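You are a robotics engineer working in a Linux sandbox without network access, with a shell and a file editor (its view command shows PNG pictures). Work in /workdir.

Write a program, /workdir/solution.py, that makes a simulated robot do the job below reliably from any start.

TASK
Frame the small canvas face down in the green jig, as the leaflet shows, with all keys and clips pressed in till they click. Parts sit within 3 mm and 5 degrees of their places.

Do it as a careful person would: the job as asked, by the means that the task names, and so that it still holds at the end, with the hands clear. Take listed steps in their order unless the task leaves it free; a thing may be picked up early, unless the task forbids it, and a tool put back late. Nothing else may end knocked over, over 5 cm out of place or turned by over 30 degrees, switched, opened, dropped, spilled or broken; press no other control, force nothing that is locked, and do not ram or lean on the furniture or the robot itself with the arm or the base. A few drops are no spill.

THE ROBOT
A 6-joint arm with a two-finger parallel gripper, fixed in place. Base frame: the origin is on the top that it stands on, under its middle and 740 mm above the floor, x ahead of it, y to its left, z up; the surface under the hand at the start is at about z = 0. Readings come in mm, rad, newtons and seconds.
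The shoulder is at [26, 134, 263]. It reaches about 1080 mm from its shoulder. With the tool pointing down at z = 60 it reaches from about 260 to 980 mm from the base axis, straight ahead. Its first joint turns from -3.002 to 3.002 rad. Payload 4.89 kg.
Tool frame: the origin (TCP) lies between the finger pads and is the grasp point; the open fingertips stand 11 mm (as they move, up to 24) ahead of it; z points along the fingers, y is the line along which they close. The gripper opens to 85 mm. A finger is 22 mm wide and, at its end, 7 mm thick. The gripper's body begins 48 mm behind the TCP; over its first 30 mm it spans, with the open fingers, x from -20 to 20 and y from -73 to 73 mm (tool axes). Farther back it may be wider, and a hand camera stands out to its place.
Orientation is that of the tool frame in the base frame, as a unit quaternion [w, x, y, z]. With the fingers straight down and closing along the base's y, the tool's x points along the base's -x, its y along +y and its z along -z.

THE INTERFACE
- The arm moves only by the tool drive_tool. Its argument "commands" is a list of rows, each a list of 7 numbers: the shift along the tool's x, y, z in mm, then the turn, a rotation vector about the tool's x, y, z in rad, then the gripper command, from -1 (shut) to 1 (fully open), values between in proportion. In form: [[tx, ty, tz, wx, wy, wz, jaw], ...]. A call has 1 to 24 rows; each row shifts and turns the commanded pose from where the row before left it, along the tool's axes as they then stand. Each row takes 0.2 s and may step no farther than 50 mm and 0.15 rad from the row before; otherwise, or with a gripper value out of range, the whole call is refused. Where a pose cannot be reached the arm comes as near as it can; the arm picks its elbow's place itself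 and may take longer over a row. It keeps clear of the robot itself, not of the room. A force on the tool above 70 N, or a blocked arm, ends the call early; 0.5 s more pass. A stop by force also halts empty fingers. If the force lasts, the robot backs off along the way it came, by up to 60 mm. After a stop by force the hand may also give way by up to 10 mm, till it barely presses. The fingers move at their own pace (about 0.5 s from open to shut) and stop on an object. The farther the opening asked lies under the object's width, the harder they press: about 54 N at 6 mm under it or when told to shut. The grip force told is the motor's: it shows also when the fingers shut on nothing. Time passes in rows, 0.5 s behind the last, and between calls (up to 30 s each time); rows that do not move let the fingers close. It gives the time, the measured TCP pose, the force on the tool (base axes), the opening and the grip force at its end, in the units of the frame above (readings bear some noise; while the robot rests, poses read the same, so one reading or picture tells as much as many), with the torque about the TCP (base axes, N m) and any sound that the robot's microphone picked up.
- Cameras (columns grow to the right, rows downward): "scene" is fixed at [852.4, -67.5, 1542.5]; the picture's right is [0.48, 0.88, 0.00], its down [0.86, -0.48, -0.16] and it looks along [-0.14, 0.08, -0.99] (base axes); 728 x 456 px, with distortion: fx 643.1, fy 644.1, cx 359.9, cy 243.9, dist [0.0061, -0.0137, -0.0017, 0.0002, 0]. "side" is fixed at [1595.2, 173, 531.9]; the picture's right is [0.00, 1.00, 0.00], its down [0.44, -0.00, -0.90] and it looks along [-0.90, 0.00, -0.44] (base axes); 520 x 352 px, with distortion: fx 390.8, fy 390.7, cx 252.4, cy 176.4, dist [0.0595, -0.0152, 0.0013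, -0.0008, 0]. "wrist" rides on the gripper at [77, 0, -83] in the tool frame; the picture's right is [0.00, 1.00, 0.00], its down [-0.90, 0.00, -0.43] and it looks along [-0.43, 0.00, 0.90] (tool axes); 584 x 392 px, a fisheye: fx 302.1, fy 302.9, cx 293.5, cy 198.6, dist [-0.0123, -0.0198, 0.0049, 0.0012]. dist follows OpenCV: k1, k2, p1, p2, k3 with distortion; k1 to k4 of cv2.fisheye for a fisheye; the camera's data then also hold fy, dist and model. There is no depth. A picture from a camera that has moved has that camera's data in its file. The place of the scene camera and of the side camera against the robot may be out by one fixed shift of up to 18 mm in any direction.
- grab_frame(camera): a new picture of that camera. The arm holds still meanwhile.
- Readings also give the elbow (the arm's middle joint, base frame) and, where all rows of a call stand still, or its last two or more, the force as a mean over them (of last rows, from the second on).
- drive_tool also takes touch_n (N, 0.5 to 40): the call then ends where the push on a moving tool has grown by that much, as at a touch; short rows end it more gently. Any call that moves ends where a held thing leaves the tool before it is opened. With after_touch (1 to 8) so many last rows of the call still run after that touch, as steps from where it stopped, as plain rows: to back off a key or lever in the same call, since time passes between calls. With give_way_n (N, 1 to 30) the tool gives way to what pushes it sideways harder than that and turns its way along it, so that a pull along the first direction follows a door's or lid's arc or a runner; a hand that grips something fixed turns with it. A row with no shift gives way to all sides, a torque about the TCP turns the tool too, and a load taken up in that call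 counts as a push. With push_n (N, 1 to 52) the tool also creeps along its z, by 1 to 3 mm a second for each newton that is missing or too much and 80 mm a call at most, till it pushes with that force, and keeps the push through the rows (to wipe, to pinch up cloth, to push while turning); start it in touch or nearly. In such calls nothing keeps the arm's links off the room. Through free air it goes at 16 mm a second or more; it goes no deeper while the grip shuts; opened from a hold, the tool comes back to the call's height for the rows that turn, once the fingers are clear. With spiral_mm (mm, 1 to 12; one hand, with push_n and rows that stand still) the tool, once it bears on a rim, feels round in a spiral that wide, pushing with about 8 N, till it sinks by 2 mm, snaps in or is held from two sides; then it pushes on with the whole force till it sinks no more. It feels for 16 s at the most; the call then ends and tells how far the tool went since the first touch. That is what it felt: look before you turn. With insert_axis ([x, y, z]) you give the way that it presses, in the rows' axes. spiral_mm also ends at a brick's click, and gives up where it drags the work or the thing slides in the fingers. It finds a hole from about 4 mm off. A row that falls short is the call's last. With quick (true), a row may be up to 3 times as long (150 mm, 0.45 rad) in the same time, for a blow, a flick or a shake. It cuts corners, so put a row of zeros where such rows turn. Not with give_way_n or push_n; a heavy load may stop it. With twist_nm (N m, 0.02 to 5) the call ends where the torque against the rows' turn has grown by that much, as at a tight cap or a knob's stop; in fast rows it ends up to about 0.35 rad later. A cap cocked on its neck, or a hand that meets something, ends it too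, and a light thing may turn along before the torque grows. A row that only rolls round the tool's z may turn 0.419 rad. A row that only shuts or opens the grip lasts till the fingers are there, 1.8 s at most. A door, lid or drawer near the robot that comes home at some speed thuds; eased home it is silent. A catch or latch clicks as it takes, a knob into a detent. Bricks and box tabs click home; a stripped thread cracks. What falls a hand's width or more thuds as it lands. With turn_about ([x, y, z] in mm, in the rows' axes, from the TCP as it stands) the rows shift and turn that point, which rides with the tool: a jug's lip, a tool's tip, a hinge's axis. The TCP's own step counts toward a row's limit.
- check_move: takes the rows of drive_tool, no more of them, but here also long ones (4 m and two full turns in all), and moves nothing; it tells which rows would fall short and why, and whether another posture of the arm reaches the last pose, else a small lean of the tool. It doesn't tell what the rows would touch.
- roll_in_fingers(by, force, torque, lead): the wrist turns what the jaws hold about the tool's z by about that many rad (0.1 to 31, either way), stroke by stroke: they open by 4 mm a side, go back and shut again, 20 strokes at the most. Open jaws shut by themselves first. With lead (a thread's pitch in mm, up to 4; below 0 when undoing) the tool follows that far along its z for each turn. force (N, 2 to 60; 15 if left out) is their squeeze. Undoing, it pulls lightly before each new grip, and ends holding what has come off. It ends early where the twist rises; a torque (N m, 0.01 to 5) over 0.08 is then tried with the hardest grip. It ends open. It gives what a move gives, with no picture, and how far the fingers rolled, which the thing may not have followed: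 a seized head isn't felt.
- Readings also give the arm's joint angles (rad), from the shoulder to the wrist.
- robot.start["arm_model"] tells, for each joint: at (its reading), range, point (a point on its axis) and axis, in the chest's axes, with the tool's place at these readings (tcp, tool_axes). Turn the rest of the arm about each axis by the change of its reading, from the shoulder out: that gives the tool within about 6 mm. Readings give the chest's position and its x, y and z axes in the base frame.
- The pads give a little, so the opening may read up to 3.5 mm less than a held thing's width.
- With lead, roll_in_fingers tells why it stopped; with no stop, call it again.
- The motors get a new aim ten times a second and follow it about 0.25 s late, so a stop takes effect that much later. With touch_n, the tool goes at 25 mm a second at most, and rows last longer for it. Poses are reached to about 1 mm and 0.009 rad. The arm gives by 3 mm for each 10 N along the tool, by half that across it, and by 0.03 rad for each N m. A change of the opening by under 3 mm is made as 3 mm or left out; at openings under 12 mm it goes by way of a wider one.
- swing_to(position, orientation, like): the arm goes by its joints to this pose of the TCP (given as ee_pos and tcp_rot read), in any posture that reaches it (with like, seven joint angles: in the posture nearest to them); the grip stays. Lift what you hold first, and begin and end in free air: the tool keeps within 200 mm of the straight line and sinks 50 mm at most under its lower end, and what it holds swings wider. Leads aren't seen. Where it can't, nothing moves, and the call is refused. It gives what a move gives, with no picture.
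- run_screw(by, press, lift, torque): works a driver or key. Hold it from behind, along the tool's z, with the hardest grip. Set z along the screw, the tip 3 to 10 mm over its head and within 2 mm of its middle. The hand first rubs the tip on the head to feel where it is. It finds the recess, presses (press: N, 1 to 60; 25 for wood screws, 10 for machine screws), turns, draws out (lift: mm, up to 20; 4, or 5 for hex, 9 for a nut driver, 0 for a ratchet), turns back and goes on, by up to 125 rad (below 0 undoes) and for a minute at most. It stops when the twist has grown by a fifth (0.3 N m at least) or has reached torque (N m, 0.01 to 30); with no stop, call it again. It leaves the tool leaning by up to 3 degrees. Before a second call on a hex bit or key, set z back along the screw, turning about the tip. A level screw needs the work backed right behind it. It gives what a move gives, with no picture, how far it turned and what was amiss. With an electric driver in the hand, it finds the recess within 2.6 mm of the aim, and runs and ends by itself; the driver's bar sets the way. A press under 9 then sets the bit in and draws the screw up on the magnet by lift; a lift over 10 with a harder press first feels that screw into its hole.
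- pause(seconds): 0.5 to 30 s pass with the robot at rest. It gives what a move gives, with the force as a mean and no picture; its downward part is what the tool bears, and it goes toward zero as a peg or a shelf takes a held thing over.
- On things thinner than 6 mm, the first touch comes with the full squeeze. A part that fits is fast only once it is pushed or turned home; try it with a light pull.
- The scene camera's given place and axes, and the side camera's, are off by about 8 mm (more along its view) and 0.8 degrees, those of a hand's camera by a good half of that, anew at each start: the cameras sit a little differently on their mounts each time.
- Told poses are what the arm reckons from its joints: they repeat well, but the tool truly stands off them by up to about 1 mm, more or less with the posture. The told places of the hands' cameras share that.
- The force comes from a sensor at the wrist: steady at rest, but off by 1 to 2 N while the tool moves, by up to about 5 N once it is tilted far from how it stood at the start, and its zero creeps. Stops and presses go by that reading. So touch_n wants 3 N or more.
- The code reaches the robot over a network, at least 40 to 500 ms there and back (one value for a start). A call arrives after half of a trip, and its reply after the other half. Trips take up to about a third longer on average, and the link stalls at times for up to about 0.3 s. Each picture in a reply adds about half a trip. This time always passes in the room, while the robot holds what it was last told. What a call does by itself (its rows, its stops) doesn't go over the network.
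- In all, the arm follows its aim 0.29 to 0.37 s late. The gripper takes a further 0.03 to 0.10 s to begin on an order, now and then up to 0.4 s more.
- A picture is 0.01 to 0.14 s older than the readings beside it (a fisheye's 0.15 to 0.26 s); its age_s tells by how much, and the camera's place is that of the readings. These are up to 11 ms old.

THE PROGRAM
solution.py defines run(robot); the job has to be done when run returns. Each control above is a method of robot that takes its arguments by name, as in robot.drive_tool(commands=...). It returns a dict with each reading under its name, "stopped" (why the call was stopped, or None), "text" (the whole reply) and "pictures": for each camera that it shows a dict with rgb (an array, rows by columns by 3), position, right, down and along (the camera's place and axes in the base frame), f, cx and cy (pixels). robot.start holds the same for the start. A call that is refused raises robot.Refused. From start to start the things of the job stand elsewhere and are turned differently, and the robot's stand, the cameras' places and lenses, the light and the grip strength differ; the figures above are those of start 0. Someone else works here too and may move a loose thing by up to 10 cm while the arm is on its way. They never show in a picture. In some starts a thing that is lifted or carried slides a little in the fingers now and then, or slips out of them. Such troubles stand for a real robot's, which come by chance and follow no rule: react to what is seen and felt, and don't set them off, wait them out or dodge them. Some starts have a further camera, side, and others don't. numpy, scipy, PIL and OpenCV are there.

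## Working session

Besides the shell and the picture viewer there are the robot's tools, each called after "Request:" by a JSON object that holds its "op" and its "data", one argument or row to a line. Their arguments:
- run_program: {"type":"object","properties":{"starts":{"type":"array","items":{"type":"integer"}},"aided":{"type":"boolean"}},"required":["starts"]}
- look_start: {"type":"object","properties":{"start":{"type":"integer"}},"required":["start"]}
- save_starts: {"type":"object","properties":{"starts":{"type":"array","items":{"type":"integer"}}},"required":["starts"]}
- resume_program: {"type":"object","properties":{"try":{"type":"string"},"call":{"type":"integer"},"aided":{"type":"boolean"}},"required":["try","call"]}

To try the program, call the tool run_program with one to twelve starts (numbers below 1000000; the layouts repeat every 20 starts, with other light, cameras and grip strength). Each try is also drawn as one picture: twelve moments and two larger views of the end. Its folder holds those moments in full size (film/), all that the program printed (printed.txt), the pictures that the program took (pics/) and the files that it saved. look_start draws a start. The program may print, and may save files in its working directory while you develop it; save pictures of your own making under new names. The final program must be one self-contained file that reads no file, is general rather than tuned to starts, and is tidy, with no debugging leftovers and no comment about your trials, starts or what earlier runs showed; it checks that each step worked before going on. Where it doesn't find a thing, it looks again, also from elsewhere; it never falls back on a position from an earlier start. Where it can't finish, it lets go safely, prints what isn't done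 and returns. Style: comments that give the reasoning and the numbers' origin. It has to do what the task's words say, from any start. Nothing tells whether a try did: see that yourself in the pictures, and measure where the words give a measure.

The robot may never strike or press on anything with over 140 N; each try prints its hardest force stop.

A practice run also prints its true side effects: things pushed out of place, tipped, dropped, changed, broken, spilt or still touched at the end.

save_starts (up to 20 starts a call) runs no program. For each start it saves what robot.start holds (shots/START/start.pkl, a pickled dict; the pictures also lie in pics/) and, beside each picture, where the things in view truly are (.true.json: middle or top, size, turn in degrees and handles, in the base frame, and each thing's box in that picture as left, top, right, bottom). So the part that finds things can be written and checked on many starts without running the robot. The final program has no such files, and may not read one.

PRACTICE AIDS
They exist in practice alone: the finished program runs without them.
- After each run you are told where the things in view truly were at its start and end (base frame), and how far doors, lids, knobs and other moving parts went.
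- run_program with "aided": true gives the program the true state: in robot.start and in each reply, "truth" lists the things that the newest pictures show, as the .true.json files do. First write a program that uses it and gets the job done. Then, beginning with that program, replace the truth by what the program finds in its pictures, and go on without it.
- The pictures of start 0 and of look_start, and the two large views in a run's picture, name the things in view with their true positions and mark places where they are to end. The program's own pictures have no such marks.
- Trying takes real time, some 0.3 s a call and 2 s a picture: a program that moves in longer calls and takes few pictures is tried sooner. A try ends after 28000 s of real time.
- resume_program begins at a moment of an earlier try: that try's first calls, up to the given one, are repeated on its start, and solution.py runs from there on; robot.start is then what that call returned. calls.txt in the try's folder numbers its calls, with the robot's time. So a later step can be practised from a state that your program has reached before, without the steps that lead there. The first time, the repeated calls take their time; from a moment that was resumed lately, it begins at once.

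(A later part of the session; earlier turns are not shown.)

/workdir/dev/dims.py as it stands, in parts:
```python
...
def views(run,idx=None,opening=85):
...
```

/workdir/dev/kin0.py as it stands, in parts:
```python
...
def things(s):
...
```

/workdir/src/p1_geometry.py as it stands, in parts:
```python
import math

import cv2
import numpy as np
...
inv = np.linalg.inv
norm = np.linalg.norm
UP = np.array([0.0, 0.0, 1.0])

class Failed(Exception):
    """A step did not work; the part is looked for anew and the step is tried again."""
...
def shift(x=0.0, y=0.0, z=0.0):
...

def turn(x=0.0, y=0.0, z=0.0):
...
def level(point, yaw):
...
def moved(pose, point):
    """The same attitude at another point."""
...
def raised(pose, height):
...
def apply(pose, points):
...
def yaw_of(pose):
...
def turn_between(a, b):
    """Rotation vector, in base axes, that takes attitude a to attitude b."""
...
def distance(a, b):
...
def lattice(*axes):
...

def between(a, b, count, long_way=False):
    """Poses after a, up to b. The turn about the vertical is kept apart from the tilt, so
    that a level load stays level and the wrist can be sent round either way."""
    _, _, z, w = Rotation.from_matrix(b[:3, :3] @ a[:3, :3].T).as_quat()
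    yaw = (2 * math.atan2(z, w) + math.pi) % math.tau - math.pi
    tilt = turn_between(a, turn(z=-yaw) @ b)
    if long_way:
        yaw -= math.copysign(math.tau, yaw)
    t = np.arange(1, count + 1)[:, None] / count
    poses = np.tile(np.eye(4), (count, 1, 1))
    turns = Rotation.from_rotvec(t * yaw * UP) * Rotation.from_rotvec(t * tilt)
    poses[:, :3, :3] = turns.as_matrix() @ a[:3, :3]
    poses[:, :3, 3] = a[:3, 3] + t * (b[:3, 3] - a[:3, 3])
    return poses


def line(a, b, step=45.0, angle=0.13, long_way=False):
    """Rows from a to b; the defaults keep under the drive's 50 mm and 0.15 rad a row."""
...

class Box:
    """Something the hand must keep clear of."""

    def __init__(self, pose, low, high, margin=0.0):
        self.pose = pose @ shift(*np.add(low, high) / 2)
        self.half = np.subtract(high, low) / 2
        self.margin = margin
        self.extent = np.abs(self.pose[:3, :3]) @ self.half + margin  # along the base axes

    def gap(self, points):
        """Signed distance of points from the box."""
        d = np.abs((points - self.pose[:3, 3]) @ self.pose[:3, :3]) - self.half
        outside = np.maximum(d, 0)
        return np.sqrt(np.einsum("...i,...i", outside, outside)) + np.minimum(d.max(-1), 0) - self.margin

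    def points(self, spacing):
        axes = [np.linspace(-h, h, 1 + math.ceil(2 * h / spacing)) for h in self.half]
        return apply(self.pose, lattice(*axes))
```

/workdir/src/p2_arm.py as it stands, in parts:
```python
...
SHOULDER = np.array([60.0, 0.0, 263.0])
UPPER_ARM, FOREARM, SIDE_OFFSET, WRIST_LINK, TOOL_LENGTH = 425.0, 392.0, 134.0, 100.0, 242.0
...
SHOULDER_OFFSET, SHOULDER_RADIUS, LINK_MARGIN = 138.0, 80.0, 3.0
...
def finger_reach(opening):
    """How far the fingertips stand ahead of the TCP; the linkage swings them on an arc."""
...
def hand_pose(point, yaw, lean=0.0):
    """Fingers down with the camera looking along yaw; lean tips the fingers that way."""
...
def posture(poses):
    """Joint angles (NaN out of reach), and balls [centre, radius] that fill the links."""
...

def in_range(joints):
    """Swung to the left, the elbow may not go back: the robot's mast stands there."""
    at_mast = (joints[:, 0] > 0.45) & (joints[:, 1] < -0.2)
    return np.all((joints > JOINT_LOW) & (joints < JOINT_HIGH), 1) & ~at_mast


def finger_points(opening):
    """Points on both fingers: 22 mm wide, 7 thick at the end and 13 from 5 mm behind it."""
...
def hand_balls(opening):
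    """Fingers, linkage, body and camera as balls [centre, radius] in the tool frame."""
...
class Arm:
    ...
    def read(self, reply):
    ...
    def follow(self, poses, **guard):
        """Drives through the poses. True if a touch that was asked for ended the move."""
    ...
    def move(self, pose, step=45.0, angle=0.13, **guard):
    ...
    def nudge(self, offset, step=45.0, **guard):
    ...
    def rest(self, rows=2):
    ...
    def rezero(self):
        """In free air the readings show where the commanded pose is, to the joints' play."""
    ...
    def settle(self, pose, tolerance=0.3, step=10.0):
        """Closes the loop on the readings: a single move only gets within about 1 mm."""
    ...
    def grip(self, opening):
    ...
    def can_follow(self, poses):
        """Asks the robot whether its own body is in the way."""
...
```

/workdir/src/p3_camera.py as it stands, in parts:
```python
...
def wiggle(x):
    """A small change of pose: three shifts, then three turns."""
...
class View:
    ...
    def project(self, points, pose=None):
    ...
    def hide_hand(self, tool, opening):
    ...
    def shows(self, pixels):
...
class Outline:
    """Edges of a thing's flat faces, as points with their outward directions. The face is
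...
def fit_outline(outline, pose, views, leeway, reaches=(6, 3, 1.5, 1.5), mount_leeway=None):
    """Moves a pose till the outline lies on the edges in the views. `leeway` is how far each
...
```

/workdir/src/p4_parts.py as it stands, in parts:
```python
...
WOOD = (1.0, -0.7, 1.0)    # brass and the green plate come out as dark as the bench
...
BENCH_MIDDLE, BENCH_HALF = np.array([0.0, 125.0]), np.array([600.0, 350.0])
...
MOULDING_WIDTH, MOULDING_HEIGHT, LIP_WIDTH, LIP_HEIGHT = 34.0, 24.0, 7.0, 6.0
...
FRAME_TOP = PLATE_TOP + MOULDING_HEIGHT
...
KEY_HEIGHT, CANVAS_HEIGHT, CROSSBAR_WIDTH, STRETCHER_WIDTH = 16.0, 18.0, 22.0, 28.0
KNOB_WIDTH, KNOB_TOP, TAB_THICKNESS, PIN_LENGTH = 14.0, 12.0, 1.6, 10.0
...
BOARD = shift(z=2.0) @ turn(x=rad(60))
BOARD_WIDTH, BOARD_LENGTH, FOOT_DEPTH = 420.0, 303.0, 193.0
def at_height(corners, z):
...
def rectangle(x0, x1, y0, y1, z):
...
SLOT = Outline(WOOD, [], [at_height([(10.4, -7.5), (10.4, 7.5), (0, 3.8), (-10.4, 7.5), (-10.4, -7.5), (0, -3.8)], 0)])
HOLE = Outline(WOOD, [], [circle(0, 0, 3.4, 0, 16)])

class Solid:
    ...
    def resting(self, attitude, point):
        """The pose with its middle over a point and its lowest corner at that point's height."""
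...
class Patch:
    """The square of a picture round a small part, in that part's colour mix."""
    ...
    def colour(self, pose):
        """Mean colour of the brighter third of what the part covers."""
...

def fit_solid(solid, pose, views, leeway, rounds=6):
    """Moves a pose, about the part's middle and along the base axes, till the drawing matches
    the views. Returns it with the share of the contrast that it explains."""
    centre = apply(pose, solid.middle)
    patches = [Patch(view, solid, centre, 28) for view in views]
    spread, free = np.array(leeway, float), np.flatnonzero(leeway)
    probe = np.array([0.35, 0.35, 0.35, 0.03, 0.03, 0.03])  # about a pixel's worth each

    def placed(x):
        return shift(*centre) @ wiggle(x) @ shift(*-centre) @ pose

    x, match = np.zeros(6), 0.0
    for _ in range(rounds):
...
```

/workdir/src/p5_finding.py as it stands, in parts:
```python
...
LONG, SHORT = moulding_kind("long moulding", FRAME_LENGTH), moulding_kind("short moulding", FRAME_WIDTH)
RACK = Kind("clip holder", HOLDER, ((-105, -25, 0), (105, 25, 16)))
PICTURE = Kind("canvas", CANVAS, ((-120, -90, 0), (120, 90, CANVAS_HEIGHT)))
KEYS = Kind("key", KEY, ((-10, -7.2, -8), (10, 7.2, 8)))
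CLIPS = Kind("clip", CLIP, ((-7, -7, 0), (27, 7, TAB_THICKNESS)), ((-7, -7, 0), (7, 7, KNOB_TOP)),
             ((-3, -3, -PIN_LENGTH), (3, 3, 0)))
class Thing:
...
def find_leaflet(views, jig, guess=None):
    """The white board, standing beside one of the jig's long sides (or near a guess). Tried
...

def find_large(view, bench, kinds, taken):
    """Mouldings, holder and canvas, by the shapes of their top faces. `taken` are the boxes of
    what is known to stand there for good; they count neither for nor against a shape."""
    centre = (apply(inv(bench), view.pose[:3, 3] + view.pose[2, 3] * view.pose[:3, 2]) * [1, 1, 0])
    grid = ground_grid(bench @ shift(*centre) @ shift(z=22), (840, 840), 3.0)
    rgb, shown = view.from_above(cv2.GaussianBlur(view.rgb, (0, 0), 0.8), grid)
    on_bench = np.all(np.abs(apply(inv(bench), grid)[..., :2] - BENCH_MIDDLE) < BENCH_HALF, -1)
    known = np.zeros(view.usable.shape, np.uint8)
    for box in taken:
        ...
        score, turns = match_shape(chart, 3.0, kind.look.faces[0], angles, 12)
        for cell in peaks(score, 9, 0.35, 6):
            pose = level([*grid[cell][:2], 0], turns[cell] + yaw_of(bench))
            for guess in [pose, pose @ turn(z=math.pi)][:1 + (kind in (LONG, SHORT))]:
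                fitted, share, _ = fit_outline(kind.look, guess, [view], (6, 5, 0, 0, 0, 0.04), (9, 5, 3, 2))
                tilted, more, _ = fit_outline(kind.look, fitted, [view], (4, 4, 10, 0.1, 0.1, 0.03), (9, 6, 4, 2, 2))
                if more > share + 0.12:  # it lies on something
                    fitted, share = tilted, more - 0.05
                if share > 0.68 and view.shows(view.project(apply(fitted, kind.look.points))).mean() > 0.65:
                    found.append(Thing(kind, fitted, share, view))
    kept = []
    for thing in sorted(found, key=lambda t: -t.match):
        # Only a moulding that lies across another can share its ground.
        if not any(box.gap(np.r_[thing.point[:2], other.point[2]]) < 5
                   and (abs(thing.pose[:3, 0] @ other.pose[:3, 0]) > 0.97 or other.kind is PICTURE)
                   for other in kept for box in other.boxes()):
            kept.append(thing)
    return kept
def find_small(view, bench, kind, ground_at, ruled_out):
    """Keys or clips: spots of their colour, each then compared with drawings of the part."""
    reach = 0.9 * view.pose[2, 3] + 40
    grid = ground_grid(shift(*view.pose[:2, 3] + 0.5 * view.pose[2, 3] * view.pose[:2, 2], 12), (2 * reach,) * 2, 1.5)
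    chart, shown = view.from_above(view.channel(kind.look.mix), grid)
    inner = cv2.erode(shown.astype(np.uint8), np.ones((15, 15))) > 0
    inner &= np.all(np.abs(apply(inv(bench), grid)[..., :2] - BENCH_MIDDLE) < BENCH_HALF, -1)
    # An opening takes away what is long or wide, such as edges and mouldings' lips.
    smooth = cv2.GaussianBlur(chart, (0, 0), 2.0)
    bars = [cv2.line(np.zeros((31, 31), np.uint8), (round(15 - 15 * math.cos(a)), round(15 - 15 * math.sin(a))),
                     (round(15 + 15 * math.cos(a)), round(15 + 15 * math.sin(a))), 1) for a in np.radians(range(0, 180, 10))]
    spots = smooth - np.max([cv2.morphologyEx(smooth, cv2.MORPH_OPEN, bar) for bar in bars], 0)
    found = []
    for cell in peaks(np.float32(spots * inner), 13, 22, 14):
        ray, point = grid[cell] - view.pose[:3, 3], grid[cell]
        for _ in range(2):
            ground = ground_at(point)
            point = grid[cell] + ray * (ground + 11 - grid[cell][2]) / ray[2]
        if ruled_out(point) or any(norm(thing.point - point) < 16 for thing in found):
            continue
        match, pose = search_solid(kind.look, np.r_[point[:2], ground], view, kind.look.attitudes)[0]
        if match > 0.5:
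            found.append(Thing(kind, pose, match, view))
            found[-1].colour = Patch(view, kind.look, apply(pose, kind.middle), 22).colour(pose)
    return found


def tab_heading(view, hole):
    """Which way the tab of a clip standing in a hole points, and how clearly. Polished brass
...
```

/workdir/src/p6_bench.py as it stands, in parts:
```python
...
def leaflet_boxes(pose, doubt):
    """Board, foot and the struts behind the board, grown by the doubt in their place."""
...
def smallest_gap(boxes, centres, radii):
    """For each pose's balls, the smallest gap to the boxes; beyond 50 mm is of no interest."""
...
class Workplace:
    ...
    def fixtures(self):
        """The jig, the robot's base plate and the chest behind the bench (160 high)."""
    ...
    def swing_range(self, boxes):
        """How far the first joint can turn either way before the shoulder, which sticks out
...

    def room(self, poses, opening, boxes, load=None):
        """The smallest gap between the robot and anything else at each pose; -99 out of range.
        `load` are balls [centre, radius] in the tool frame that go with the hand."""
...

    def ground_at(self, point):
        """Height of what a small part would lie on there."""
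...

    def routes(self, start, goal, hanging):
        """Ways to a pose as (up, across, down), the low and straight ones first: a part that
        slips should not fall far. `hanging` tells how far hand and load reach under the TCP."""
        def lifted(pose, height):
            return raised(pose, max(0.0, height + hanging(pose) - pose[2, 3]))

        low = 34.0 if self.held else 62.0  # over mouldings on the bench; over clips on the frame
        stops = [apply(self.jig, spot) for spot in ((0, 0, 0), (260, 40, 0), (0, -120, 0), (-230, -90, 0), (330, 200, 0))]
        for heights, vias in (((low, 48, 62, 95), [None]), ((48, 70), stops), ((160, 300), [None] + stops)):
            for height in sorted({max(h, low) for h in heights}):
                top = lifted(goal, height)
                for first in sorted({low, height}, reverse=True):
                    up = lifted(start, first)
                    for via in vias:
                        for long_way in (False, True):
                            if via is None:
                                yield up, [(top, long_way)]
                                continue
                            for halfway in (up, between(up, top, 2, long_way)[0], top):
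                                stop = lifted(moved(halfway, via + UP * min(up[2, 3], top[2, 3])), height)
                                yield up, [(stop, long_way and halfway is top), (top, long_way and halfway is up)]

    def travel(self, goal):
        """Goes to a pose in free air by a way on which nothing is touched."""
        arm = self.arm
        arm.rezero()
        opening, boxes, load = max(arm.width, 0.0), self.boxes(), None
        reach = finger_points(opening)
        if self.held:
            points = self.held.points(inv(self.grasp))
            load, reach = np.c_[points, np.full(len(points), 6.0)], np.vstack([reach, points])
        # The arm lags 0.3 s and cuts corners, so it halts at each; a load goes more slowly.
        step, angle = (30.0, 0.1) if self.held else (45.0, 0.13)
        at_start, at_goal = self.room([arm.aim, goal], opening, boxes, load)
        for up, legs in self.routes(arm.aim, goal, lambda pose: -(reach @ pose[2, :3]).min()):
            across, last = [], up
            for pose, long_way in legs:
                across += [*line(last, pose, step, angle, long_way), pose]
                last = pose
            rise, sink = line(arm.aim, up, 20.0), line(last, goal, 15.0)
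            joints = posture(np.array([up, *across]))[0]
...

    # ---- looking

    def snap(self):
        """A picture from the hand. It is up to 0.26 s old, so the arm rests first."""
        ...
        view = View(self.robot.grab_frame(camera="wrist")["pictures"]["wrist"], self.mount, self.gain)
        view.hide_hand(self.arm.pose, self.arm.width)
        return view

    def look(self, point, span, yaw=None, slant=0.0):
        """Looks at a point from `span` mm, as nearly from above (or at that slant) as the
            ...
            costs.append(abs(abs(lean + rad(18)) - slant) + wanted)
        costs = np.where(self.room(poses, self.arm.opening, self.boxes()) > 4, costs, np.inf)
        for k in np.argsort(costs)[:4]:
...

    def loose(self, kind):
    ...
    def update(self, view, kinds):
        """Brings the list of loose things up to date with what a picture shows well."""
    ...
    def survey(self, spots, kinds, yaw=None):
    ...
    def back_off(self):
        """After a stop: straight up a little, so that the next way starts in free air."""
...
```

```bash
cd /workdir && python3 - <<'EOF'
# ---- p1: straight lines only; the long ways now go by the joints
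s=open('src/p1_geometry.py').read()
old=s[s.index("def between("):s.index("class Box:")]
s=s.replace(old,'''def line(a, b, step=45.0, angle=0.13):
    """Poses after a, up to b; the defaults keep under the drive's 50 mm and 0.15 rad a row."""
    twist = turn_between(a, b)
    count = max(1, math.ceil(distance(a, b) / step), math.ceil(norm(twist) / angle))
    return np.array([moved(turn(*t * twist) @ a, a[:3, 3] + t * (b[:3, 3] - a[:3, 3]))
                     for t in np.arange(1, count + 1) / count])


''')
s=s.replace("import math\n","import math\nfrom collections import namedtuple\n")
s=s.replace("UP = np.array([0.0, 0.0, 1.0])","X, Y, Z = np.eye(3)\nUP = Z")
open('src/p1_geometry.py','w').write(s)

s=open('src/p2_arm.py').read()
s=s.replace('''def in_range(joints):''','''def tool_poses(joints):
    """The reverse of posture."""
    swing, lift, bend, pitch, side, roll = joints.T[..., None]
    ahead = np.cos(swing) * X + np.sin(swing) * Y
    left = np.cross(UP, ahead)
    link = ahead * np.cos(pitch - lift - bend) + UP * np.sin(pitch - lift - bend)
    z = np.cos(side) * left + np.sin(side) * np.cross(left, link)
    x = -np.cos(roll) * link - np.sin(roll) * np.cross(z, link)
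    tcp = SHOULDER + SIDE_OFFSET * left + WRIST_LINK * link + TOOL_LENGTH * z
    for length, angle in ((UPPER_ARM, lift), (FOREARM, lift + bend)):
        tcp = tcp + length * (ahead * np.sin(angle) + UP * np.cos(angle))
    poses = np.tile(np.eye(4), (len(joints), 1, 1))
    poses[:, :3] = np.stack([x, np.cross(z, x), z, tcp], -1)
    return poses


def glide(a, b, hanging, step, angle):
    """Rows from a to b by the joints, which sends the wrist round the way that its range
    allows. The lowest of the `hanging` points (tool frame) goes from height to height evenly."""
    ends = posture(np.array([a, b]))[0]
    heights = [apply(pose, hanging)[:, 2].min() for pose in (a, b)]

    def poses(t):
        way = tool_poses(ends[0] + t[:, None] * (ends[1] - ends[0]))
        way[:, 2, 3] = np.interp(t, [0, 1], heights) - (way[:, 2, :3] @ hanging.T).min(1)
        return way

    t = np.linspace(0, 1, 41)
    steps = inv(poses(t[:-1])) @ poses(t[1:])
    turns = Rotation.from_matrix(steps[:, :3, :3]).magnitude()
    rows = np.r_[0, np.cumsum(np.maximum(norm(steps[:, :3, 3], axis=1) / step, turns / angle) + 1e-6)]
    return poses(np.interp(np.linspace(0, rows[-1], math.ceil(rows[-1]) + 1)[1:], rows, t))


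def in_range(joints):''')
open('src/p2_arm.py','w').write(s)

s=open('src/p4_parts.py').read()
s=s.replace('''def fit_solid(solid, pose, views, leeway, rounds=6):
    """Moves a pose, about the part's middle and along the base axes, till the drawing matches
    the views. Returns it with the share of the contrast that it explains."""
    centre = apply(pose, solid.middle)
''','''def fit_solid(solid, pose, views, leeway, rounds=6, axes=np.eye(4)):
    """Moves a pose, about the part's middle and along the given axes, till the drawing matches
    the views. Returns it with the share of the contrast that it explains."""
    centre = apply(pose, solid.middle)
    pivot = moved(axes, centre)
''').replace("return shift(*centre) @ wiggle(x) @ shift(*-centre) @ pose","return pivot @ wiggle(x) @ inv(pivot) @ pose")
s=s.replace('''HOLE = Outline''','''FRAME = Outline(WOOD, [rectangle(-155, 155, -125, 125, FRAME_TOP)],
                [rectangle(-121, 121, -91, 91, FRAME_TOP)], spacing=12)
HOLE = Outline''')
open('src/p4_parts.py','w').write(s)

s=open('src/p5_finding.py').read()
old=s[s.index("        if match > 0.5:\n"):s.index("    return found\n\n\ndef tab_heading")]
s=s.replace(old,'''        # Splashes of paint have the size of these parts, but are duller or of another hue.
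        red, green, blue = Patch(view, kind.look, apply(pose, kind.middle), 22).colour(pose) + 1
        if kind is KEYS:
            match -= max(0, 140 - green) / 150 + 2 * max(0, abs(red / blue - 1.07) - 0.09)
        else:
            match -= max(0, 110 - green) / 150 + max(0, 0.48 - (green - blue) / max(red - blue, 1))
        if match > 0.66:
            found.append(Thing(kind, pose, match, view))
''')
s=s.replace('''                if share > 0.68 and view.shows(view.project(apply(fitted, kind.look.points))).mean() > 0.65:
                    found.append''','''                in_view = view.shows(view.project(apply(fitted, kind.look.points))).mean() > 0.6
                if share > 0.68 and in_view and shows_holes(view, kind.look, fitted):
                    found.append''')
s=s.replace('''def find_large(view''','''def shows_holes(view, outline, pose):
    """Whether a hole is dark where there should be one. It tells a long moulding from a short
    one when an end is hidden."""
    darkness = []
    for hole in outline.holes:
        pixels = view.project(apply(pose, hole.mean(0) + np.array([(0, 0, 0), (8, 0, 0), (-8, 0, 0)])))
        if view.shows(pixels).all():
            inside, *beside = map_coordinates(view.rgb[..., 0], pixels.T[::-1], order=1)
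            darkness.append(inside / (min(beside) + 1))
    return not outline.holes or min(darkness, default=1) < 0.75


def find_large(view''')
open('src/p5_finding.py','w').write(s)

s=open('src/p6_bench.py').read()
old=s[s.index("    def room(self"):s.index("    def ground_at")]
s=s.replace(old,'''    def room(self, poses, opening, boxes, spare=0.0, load=np.zeros((0, 3))):
        """The smallest gap between the robot and anything else at each pose; -99 out of range.
        The hand, and the points of a load (tool frame), are taken `spare` mm larger."""
        poses = np.asarray(poses)
        joints, centres, radii = posture(poses)
        least, most = self.swing_range(boxes)
        valid = in_range(joints) & (joints[:, 0] > least) & (joints[:, 0] < most)
        gap = np.full(len(poses), -99.0)
        if valid.any():
            hand = np.vstack([hand_balls(opening), at_height(load, 0)])
            points = hand[:, :3] @ poses[valid, :3, :3].transpose(0, 2, 1) + poses[valid, None, :3, 3]
            centres, radii = np.concatenate([centres[valid], points], 1), np.r_[radii + LINK_MARGIN, hand[:, 3] + spare]
            height = (centres[..., 2] - radii).min(1)
            gap[valid] = np.minimum(smallest_gap(boxes, centres, radii), np.where(height < 0, height, np.inf))
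        return gap

''')
old=s[s.index("    def routes(self"):s.index("    # ---- looking")]
s=s.replace(old,'''    def routes(self, start, goal, hanging):
        """Lists of stops between two poses, the low and direct ones first: a part that slips
        should not fall far. `hanging` are the points of hand and load, in the tool frame."""
        def lifted(pose, height):
            return raised(pose, max(0.0, height - apply(pose, hanging)[:, 2].min()))

        def bearing(point):
            return math.atan2(*(point - SHOULDER)[1::-1])

        low = 32.0 if self.held else 56.0  # over mouldings on the bench; over clips on the frame
        middle = tool_poses(posture(np.array([start, goal]))[0].mean(0)[None])[0]
        detours = [apply(self.jig, spot) for spot in ((0, 0, 0), (260, 40, 0), (0, -130, 0), (-230, -110, 0), (380, 200, 0))]
        for heights, vias in (((low, 45, 56, 90), [None]), ((45, 70), detours), ((170, 310), [None] + detours)):
            for height in sorted({max(h, low) for h in heights}):
                for first in sorted({low, height}, reverse=True):
                    up, top = lifted(start, first), lifted(goal, height)
                    for via in vias:
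                        if via is None:
                            yield [up, top]
                            continue
                        for like in (middle, start, goal):
                            attitude = turn(z=bearing(via) - bearing(like[:3, 3])) @ like
                            yield [up, lifted(moved(attitude, via + UP * min(up[2, 3], top[2, 3])), height), top]

    def travel(self, goal):
        """Goes to a pose in free air by a way on which nothing is touched."""
        arm = self.arm
        arm.rezero()
        opening, boxes = max(arm.width, 0.0), self.boxes()
        load = self.held.points(inv(self.grasp)) if self.held else np.zeros((0, 3))
        hanging = np.vstack([finger_points(opening), load])
        step, angle = (30.0, 0.1) if self.held else (45.0, 0.13)
        # Where the ends themselves are tight, the way from and to them may be as tight.
        at_start, at_goal = np.minimum(self.room([arm.aim, goal], opening, boxes, 0, load), 0) - 0.5
        for stops in self.routes(arm.aim, goal, hanging):
            if not np.isfinite(posture(np.array(stops))[0]).all():
                continue
            # The arm lags 0.3 s and cuts corners, so it halts for a row at each.
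            across = [pose for a, b in zip(stops, stops[1:]) for pose in (*glide(a, b, hanging, step, angle), b)]
            rise, sink = [*line(arm.aim, stops[0], 20.0), stops[0]], line(stops[-1], goal, 15.0)
            leeway = min(0.0, self.room(stops[:1], opening, boxes)[0] - 0.5)
            if (self.room(across, opening, boxes, 5, load).min() < leeway
                    or self.room(rise, opening, boxes, 0, load).min() < at_start
                    or self.room(sink, opening, boxes, 0, load).min() < at_goal):
                continue
            path = rise * int(distance(arm.aim, stops[0]) > 0.5) + across
            path += [stops[-1], *sink] * int(distance(stops[-1], goal) > 0.5)
            if arm.can_follow(path):
                arm.follow(path)
                return
        raise Failed("no clear way")

''')
s=s.replace("costs = np.where(self.room(poses, self.arm.opening, self.boxes()) > 4, costs, np.inf)","costs = np.where(self.room(poses, self.arm.opening, self.boxes(), 6) > 0, costs, np.inf)")
s=s.replace('''        view.hide_hand(self.arm.pose, self.arm.width)
        return view''','''        view.hide_hand(self.arm.pose, self.arm.width)
        return view''')
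open('src/p6_bench.py','w').write(s)
EOF
cat > src/p7_grasps.py <<'EOF'
# ----------------------------------------------------------------------------------------
# Ways to take hold of the parts
# ----------------------------------------------------------------------------------------

# A pair of faces for the jaws, in the part's axes: the line along which they close, groups
# of points that the pads should cover, the part's width there, the opening to come in with,
# planes (normal, offset) that the fingers must stay beyond, and how good a hold it is.
Faces = namedtuple("Faces", "axis contacts width opening planes worth")
Grasp = namedtuple("Grasp", "tool opening width worth")  # the tool's pose is in the part's axes
LEANS = np.radians([0, -15, 15, -30, 30, -45, 45, -58, 58])


def spread(middle, half, count=5):
    return middle + np.linspace(-half, half, count)


def bar_faces(axis, middle, width, openings, floors, top, worth):
    """Both sides of a bar round a point; the fingertips stay above a floor."""
    contacts = middle + lattice(spread(0, 9), spread((top + floors[0]) / 2, (top - floors[0]) / 2 - 1)) @ [np.cross(axis, Z), Z]
    return [Faces(axis, [contacts], width, opening, [(Z, floor)], worth - 0.02 * (openings[0] - opening))
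            for opening in openings for floor in floors]


# Mouldings are taken above the lip and near the middle, so that they hang level. Where they
# lie close together only the 7 mm thin ends of the fingers go between them.
MOULDING_FACES = [faces for x in (0, -25, 25, -55, 55) for faces in
                  bar_faces(Y, x * X, MOULDING_WIDTH, (46, 40), (10, 17.5), MOULDING_HEIGHT, 1 - abs(x) / 130)]
# The canvas lies face down, so the fingertips stay 6 mm above its cloth.
CROSSBAR_FACES = [faces for y in (0, -28, 28) for faces in
                  bar_faces(X, y * Y, CROSSBAR_WIDTH, (36,), (6,), CANVAS_HEIGHT, 1 - abs(y) / 100)]
STRETCHER_FACES = [faces for axis, x, y in [(X, -106, 0), (X, 106, 0)] + [(Y, *p) for p in lattice([-34, 34], [-76, 76])]
                   for faces in bar_faces(axis, x * X + y * Y, STRETCHER_WIDTH, (42,), (5.5,), CANVAS_HEIGHT, 0.8)]
KEY_FACES = [Faces(X, [lattice([0], spread(0, 6), spread(0, 7, 8))], 20, 32, [], 1.6),
             Faces(Y, [lattice([x], [0], spread(0, 7, 8)) for x in (-9, 9)], 14.4, 27, [], 1.3),
             Faces(Z, [lattice(spread(0, 8), spread(0, 4), [0])], KEY_HEIGHT, 28, [], 1.0)]
ABOVE_TAB = (Z, TAB_THICKNESS + 1.2)
KNOB_FACES = [Faces(X, [lattice([0], spread(0, 3), spread(7.2, 4.2))], KNOB_WIDTH, 26, [ABOVE_TAB], 1.3),
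              Faces(Y, [lattice(spread(0, 3), [0], spread(7.2, 4.2))], KNOB_WIDTH, 26, [], 1.2)]
TAB_FACES = [Faces(Z, [lattice(spread(19, 7), spread(0, 5), [0.8])], TAB_THICKNESS, 16, [(X, 9.0)], 1.0)]

# Any hold will do to set a part aside. To put it in, the fingers must also clear the frame.
ANY_FACES = {LONG: MOULDING_FACES, SHORT: MOULDING_FACES, PICTURE: CROSSBAR_FACES + STRETCHER_FACES,
             KEYS: KEY_FACES, CLIPS: KNOB_FACES + TAB_FACES}
FITTING_FACES = {LONG: (MOULDING_FACES, []), SHORT: (MOULDING_FACES, []), PICTURE: (CROSSBAR_FACES, []),
                 KEYS: (KEY_FACES[:2], [(Z, 0.5)]), CLIPS: (KNOB_FACES, [ABOVE_TAB])}


def ground_plane(kind, up, clearance):
    """The plane just above what a small part rests on, when `up` (its axes) is upward."""
    return up, (kind.look.corners @ up).min() + clearance


def pinches(faces, up, planes):
    """For each lean about the closing line: the fingers set so that the pads cover the most,
    and set a little to either side of that, in case something is in the way."""
    if abs(up @ faces.axis) > 0.62:
        return
    down = faces.axis * (up @ faces.axis) - up
    contacts = np.array(faces.contacts)
    middle = contacts.mean((0, 1))
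    tips = lattice(np.arange(-14, 14.1, 1.0), np.arange(-8, 14, 0.25))
    fingers = finger_points(faces.opening) - finger_reach(faces.opening) * Z
    for lean in LEANS:
        z = apply(turn(*lean * faces.axis), down / norm(down))
        axes = np.array([np.cross(faces.axis, z), faces.axis, z])
        points = middle + tips @ axes[::2]
        free = np.ones(len(tips), bool)
        for normal, offset in faces.planes + planes:
            free &= points @ normal + (fingers @ axes @ normal).min() >= offset
        across, ahead = np.moveaxis((contacts - middle) @ axes[::2].T - tips[free, None, None], -1, 0)
        cover = (np.minimum(11 - np.abs(across), -ahead) / 2).clip(0, 1).mean(-1).min(-1)
        hold = cover - 0.005 * np.abs(tips[free, 0]) + 0.003 * tips[free, 1]
        if hold.max(initial=0) < 0.2:
            continue
        aside = tips[free, 0] - tips[free, 0][hold.argmax()]
        for band in [aside == 0] + [aside > 4, aside < -4] * (faces.width <= 20):
            k = np.where(band, hold, 0).argmax()
            for side in (1, -1) if band[k] and hold[k] >= 0.2 else ():
                tool = shift(*points[free][k] - finger_reach(faces.width) * z)
                tool[:3, :3] = axes.T * [side, side, 1]
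                yield Grasp(tool, faces.opening, faces.width, faces.worth * hold[k] - 0.2 * abs(lean))


def grasps_of(part, faces, planes):
    up = part.pose[2, :3]
    # A small part that leans on something is also tried with the fingertips above that.
    clearances = [0.9] + [6.0] * (np.abs(up).max() < 0.98)
    grounds = [[ground_plane(part.kind, up, c)] for c in clearances] if part.kind.small else [[]]
    return [grasp for pair in faces for ground in grounds for grasp in pinches(pair, up, planes + ground)]


EOF
cat > src/p8_handling.py <<'EOF'
# ----------------------------------------------------------------------------------------
# Handling: taking, carrying and setting down parts, and making room for that
# ----------------------------------------------------------------------------------------

Plan = namedtuple("Plan", "part grasp goal worth")
COUNT = {LONG: 2, SHORT: 2, RACK: 1, PICTURE: 1, KEYS: 4, CLIPS: 4}
# Places to look from, in the jig's axes; from 340 mm up each shows about 450 mm square.
RIGHT_SIDE = [(60, 190), (330, 330), (470, 130), (330, -60)]
LEFT_SIDE = [(-280, 20), (-460, -10), (-250, 260)]


class Handler(Workplace):
    def __init__(self, robot):
        super().__init__(robot)
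        self.leaflet_home = None

    # ---- planning

    def grasp_room(self, part, grasps, boxes):
        tools = part.pose @ np.array([grasp.tool for grasp in grasps])
        openings, gap = np.array([grasp.opening for grasp in grasps]), np.zeros(len(grasps))
        for opening in set(openings):
            these = tools[openings == opening]
            gap[openings == opening] = np.minimum(self.room(these, opening, boxes),
                                                  self.room(raised(these, 45), opening, boxes, 4))
        return gap

    def plan(self, part, grasps, goals, boxes):
        """The best hold with room for the arm both where the part lies and at one of the goals,
        which are listed in order of liking. None if there is none."""
        if not grasps or not len(goals):
            return None
        gaps, best = self.grasp_room(part, grasps, boxes), None
        worths = np.array([grasp.worth for grasp in grasps]) + 0.06 * np.minimum(gaps, 5)
        for k in [k for k in np.argsort(-worths) if gaps[k] > 0.3]:
            if best and best.worth > worths[k]:
                break
            tools = np.asarray(goals) @ grasps[k].tool
            room = np.minimum(self.room(tools, grasps[k].opening, boxes), self.room(raised(tools, 40), grasps[k].opening, boxes, 4))
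            if room.max() > 0.3:
                roll = np.abs(posture(tools)[0][:, 5] - posture((part.pose @ grasps[k].tool)[None])[0][0, 5])
                liking = 0.02 * (np.minimum(room, 8) - 8 - roll) - 0.15 * np.linspace(0, 1, len(tools))
                j = np.where(room > 0.3, liking, -np.inf).argmax()
                if not best or worths[k] + liking[j] > best.worth:
                    best = Plan(part, grasps[k], goals[j], worths[k] + liking[j])
        return best

    def free_spots(self, part, attitude, avoid):
        """Poses on the bare bench, nearest first, where the part can be taken from any side."""
        points = apply(self.jig, at_height(lattice(np.arange(-540, 541, 30), np.arange(-170, 421, 30)), 0))
        boxes = self.boxes(skip=part) + avoid
        reach = norm((points - SHOULDER)[:, :2], axis=1)
        clear = np.min([box.gap(points + 8 * UP) for box in boxes], 0)
        points = points[(reach > 370) & (reach < 840) & (clear > 42)]
        for yaw in (0, 1.6, 3.1) if len(points) else ():
            hands = [hand_pose(point + 30 * UP, math.atan2(*(point - SHOULDER)[1::-1]) + yaw - 1.6) for point in points]
            points = points[self.room(hands, 32, self.boxes(skip=part)) > 0]
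        poses = []
        for point in sorted(points, key=lambda p: norm(p - part.point))[:8 if part.kind.small else 99]:
            for yaw in np.radians([0, 30, -30, 60, -60, 90, -90, 135, -135, 180]):
                if part.kind.small:
                    poses.append(part.kind.look.resting(turn(z=yaw) @ attitude, point))
                    continue
                pose = level(point, yaw_of(attitude) + yaw)
                spots = part.points(pose)
                if (np.all(np.abs(apply(inv(self.jig), spots)[:, :2] - BENCH_MIDDLE) < BENCH_HALF - 20)
                        and min(box.gap(spots).min() for box in boxes) > 20):
                    poses.append(pose)
        return poses[:80]

    def plan_aside(self, part, boxes, avoid=()):
        """A plan to lay a part on a free spot. A key is stood upright on the way, and a clip
        that leans is laid on its side, where the hold allows it."""
        up, best = part.pose[2, :3], None
        ways = {KEYS: [(Z, 0), (-Z, 0), (Y, 0.6), (-Y, 0.6)], CLIPS: [(Y, 0), (-Y, 0)]}.get(part.kind, [(Z, 0)])
        for new_up, drawback in ways:
            if new_up @ up > -0.5:
                righting = Rotation.align_vectors([UP], [part.pose[:3, :3] @ new_up])[0].as_rotvec()
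                planes = [ground_plane(part.kind, new_up, 0.9)] if part.kind.small else []
                plan = self.plan(part, grasps_of(part, ANY_FACES[part.kind], planes),
                                 self.free_spots(part, moved(turn(*righting) @ part.pose, 0), list(avoid)), boxes)
                if plan and (not best or plan.worth - drawback > best.worth):
                    best = plan._replace(worth=plan.worth - drawback)
        return best

    # ---- finding a part again

    def inspect(self, part):
        """A fresh look from close by, for someone may have moved the part or its neighbours."""
        if not part.kind.small:
            self.arm.grip(85)
        view = self.look(part.point, 175 if part.kind.small else 320)
        self.update(view, [KEYS, CLIPS] if part.kind.small else list(COUNT))
        if part.view is not view:
            self.forget(part)
            self.search_near(part.point)
            raise Failed(f"a {part.kind.name} was not where it had been")

    def forget(self, part):
        if part in self.things:
            self.things.remove(part)

    def search_near(self, point):
        self.arm.grip(85)
        self.update(self.look(point * [1, 1, 0], 340), list(COUNT))

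    def search(self, kind):
        """Looks over the bench till a part of this kind turns up; then again from other sides."""
        sides = LEFT_SIDE + RIGHT_SIDE if kind in (LONG, SHORT) else RIGHT_SIDE + LEFT_SIDE
        everywhere = [tuple(spot) for spot in lattice([0, 220, -220, 440, -440], [0, 190, -140, 360])]
        for spots, span, slant in ((sides + [(0, 0)], 340, 0.0), (everywhere, 260, 0.4)):
            for spot in spots:
                if any(part.match > 0.8 and not part.failures for part in self.loose(kind)):
                    return
                self.survey([spot], span, slant)
        if not self.loose(kind):
            raise Failed(f"no {kind.name} is to be found")

    # ---- taking and setting down

    def take(self, part, grasp):
        arm = self.arm
        arm.grip(grasp.opening)
        fingertips = apply(part.pose @ grasp.tool, finger_points(grasp.opening))[:, 2].min()
        hover = part.points()[:, 2].max() + 12 - fingertips
        self.travel(raised(part.pose @ grasp.tool, hover))
        view = self.snap()
        if part.kind.small:
            pose, match = fit_solid(part.kind.look, part.pose, [view], (1.5, 1.5, 0, 0, 0, 0.1), 3)
            pose = fit_solid(part.kind.look, pose, [part.view, view], (1.5, 1.5, 0, 0, 0, 0.1))[0]
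        else:
            pose, match, _ = fit_outline(part.kind.look, part.pose, [view], (1.5, 1.5, 0, 0, 0, 0.01), (3, 2, 1.5))
        if match < 0.4 or distance(pose, part.pose) > 5:
            part.failures += 0.3
            raise Failed(f"a {part.kind.name} was not where it had been")
        part.pose = pose
        tool = pose @ grasp.tool
        arm.settle(raised(tool, hover), 0.5)
        self.lower(hover - 2.5, "the fingers met something beside a " + part.kind.name, part)
        arm.settle(tool, 0.4, 2.0)
        arm.grip(0)
        # The pads give, so the opening may read up to 3.5 mm short.
        if not max(grasp.width - 3.5, 0.4) < arm.width < grasp.width + 1.5:
            part.failures += 1
            arm.grip(grasp.opening)
            arm.nudge(hover * UP, 10)
            raise Failed(f"the jaws did not close on a {part.kind.name} as they should")
        # Closing has centred the part and squared it to the pads; the rest is as measured.
        off = inv(tool) @ arm.pose
        self.grasp = grasp.tool @ shift(off[0, 3], 0, off[2, 3]) @ turn(y=turn_between(np.eye(4), off)[1])
        self.held, self.release = part, grasp.opening

    def lower(self, depth, trouble, part):
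        """Goes down in free air; at a touch the hand goes back up."""
        start = self.arm.aim
        if self.arm.nudge(-depth * UP, 3.0, touch_n=4) and start[2, 3] - self.arm.pose[2, 3] < depth - 1:
            part.failures += 1
            self.arm.move(start, 10)
            raise Failed(trouble)
        self.arm.aim = raised(start, -depth) if not self.arm.stopped else self.arm.aim

    def check_hold(self, view):
        """A part may have slid or turned in the plane of the pads since it was taken."""
        part, tool = self.held, self.arm.pose
        pose, closing = tool @ inv(self.grasp), np.abs(self.grasp[:3, 1])
        leeway = np.r_[np.interp(closing, [0, 1], [2.5, 0.2]), np.interp(closing, [0, 1], [0.003, 0.06])]
        if part.kind.small:
            pose, match = fit_solid(part.kind.look, pose, [view], leeway, axes=pose)
        else:
            pose, match, _ = fit_outline(part.kind.look, pose, [view], leeway, (6, 4, 2, 1.5))
        if match > 0.6:
            self.grasp = inv(pose) @ tool

    def bring(self, pose):
        """Carries the held part to a pose in free air, and puts it there exactly."""
        self.travel(pose @ self.grasp)
        view = self.snap()
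        self.check_hold(view)
        self.arm.settle(pose @ self.grasp)
        return view

    def let_go(self, rise=30.0):
        part, arm = self.held, self.arm
        part.pose = arm.pose @ inv(self.grasp)
        arm.grip(self.release)
        self.held = None
        arm.nudge(rise * UP, 10)

    def set_down(self, goal):
        self.bring(raised(goal, 14))
        self.arm.nudge(-15 * UP, 2.5, touch_n=4)
        self.let_go()

    def set_aside(self, part, avoid=()):
        self.inspect(part)
        plan = self.plan_aside(part, self.boxes(skip=part), avoid)
        if not plan:
            part.failures += 1
            raise Failed(f"a {part.kind.name} is in the way and out of reach")
        self.take(part, plan.grasp)
        self.set_down(plan.goal)

    def in_the_way(self, boxes, skip=None):
        return [thing for thing in self.things if not thing.placed and thing is not skip
                and min(box.gap(thing.points()).min() for box in boxes) < 0]

    def recover(self):
        """After a failed step: the hand free, empty and in the air, and the part looked for."""
        arm, part = self.arm, self.held
        if part:
            part.pose = arm.pose @ inv(self.grasp)
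            arm.rest(1)
            arm.aim = arm.pose
            if arm.width < 0.8 or "left the tool" in self.trouble:
                self.held = None
                self.forget(part)
                arm.nudge(20 * UP, 10)
                self.search_near(part.point)
                return
            part.failures += 0.5
            arm.nudge(15 * UP, 5)
            self.put_anywhere()
        self.back_off()

    def put_anywhere(self):
        part = self.held
        up = part.pose[2, :3] if part.kind is KEYS else self.rest_up
        righting = Rotation.align_vectors([UP], [part.pose[:3, :3] @ self.rest_up])[0].as_rotvec()
        goals = self.free_spots(part, moved(turn(*righting) @ part.pose, 0), []) + [self.taken_from]
        room = self.room(np.array(goals) @ self.grasp, self.release, self.boxes(), -1)
        for goal in [goal for goal, gap in zip(goals, room) if gap > 0][:3] + [self.taken_from]:
            try:
                return self.set_down(goal)
            except Failed:
                if self.arm.stopped:
                    raise
        raise Failed(f"there is no way to set the {part.kind.name} down")

    # ---- the leaflet

    def locate_leaflet(self):
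        """Looks at the leaflet from in front."""
        self.arm.grip(85)
        for x, span in ((60, 330), (150, 300), (0, 380)):
            try:
                view = self.look(apply(self.leaflet @ BOARD, (x, 130, 0)), span, slant=0.7, toward=self.leaflet[:3, 1])
            except Failed:
                self.back_off()
                continue
            pose, share = find_leaflet([view], self.jig, self.leaflet)
            if share > 0.7:
                self.leaflet = pose
                return

    def leaflet_ways(self):
        """Other places for the leaflet behind the jig, with the ways there, nearest first."""
        now = inv(self.jig) @ self.leaflet
        places = [level((x, y, 0), yaw) for x, y, yaw in
                  lattice(np.arange(-80, 201, 15), np.arange(170, 276, 15), np.radians([-6, 0, 6]))]
        places += [shift(x, y) @ now for x, y in lattice(np.arange(-90, 151, 15), np.arange(-60, 61, 15))]
        ways = []
        for place in places:
            cost = distance(now, place) + 150 * norm(turn_between(now, place))
            ways.append((cost, [place]))
            for corner in ((now[0, 3], place[1, 3], 0), (place[0, 3], now[1, 3], 0)):
                if min(norm(corner - now[:3, 3]), norm(corner - place[:3, 3])) > 20:
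                    ways.append((cost + 30, [moved(place, corner), place]))
        return [(cost, [self.jig @ stop for stop in stops]) for cost, stops in sorted(ways, key=lambda way: way[0])]

    def leaflet_path(self, stops, step):
        return [pose for a, b in zip([self.leaflet] + stops, stops) for pose in line(a, b, step, step / 500)]

    def swept(self, stops, margin):
        return [Box(pose, (-BOARD_WIDTH / 2, 0, 0), (BOARD_WIDTH / 2, FOOT_DEPTH, 30), margin)
                for pose in self.leaflet_path(stops, 25)]

    def leaflet_grasp(self, stops):
        """A hold on the board's top edge that the arm can keep all the way, or None."""
        path = [self.leaflet] + self.leaflet_path(stops, 40)
        others = self.boxes(leaflet=False)
        tools = np.array([BOARD @ shift(x, BOARD_LENGTH - 24 + finger_reach(3), -1.5) @ turn(x=math.pi / 2) @ turn(z=flip)
                          for x in (80, 30, 130, -20, 180) for flip in (0, math.pi)])
        room = np.min([self.room(pose @ tools @ shift(z=-back), 40, others + leaflet_boxes(pose, 0))
                       for pose in path for back in (0, 50)], 0)
        return tools[(np.minimum(room, 10) - 0.3 * np.arange(len(tools))).argmax()] if room.max() > 1 else None

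    def shift_leaflet(self, helps):
        """Slides the leaflet to the nearest place that `helps`, judged by the boxes of all
        things with the leaflet there. Parts on its way are set aside first."""
        self.locate_leaflet()
        fixed = self.fixtures() + [box for thing in self.things if thing.kind is RACK for box in thing.boxes()]
        others, verdicts, best = self.boxes(leaflet=False), {}, None
        for cost, stops in self.leaflet_ways():
            if best and cost > best[0]:
                break
            swept = self.swept(stops, 7)
            moving = self.in_the_way(swept)
            cost += sum(70 * (1 + 5 * thing.failures) * (1 if thing.kind.small else 3) for thing in moving)
            outline = np.vstack([box.points(30) for box in swept])
            if best and cost > best[0] or min(box.gap(outline).min() for box in fixed) < 4:
                continue
            place = stops[-1].tobytes()
            if place not in verdicts:
                kept = self.boxes(leaflet=False, skip=moving) if moving else others
                verdicts[place] = helps(kept, stops[-1])
            if verdicts[place] and self.leaflet_grasp(stops) is not None:
                best = cost, stops
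        if not best:
            raise Failed("there is no better place for the leaflet")
        self.slide_leaflet(best[1])

    def slide_leaflet(self, stops):
        """The leaflet stays on the bench all the way, so it cannot be dropped."""
        arm = self.arm
        for thing in self.in_the_way(self.swept(stops, 7)):
            if thing.failures < 2:
                self.set_aside(thing, self.swept(stops, 0))
        tool = self.leaflet_grasp(stops)
        if tool is None:
            raise Failed("the leaflet is out of reach")
        arm.grip(40)
        self.travel(self.leaflet @ tool @ shift(z=-50))
        try:
            if arm.move(self.leaflet @ tool, 4, touch_n=4):
                raise Failed("the fingers met the leaflet")
            arm.grip(0)
            if not 1 < arm.width < 6:
                raise Failed("the jaws did not close on the leaflet")
            tool = inv(self.leaflet) @ arm.aim
            try:
                if arm.follow(np.array(self.leaflet_path(stops, 5)) @ tool, touch_n=12):
                    raise Failed("the leaflet met something")
            finally:
                foot = arm.pose @ inv(tool)
                self.leaflet = level(foot[:3, 3] * [1, 1, 0], yaw_of(foot))
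        finally:
            arm.grip(40)
            arm.move(arm.aim @ shift(z=-50), 10)
        self.locate_leaflet()


EOF
```

```text
(no output)
```

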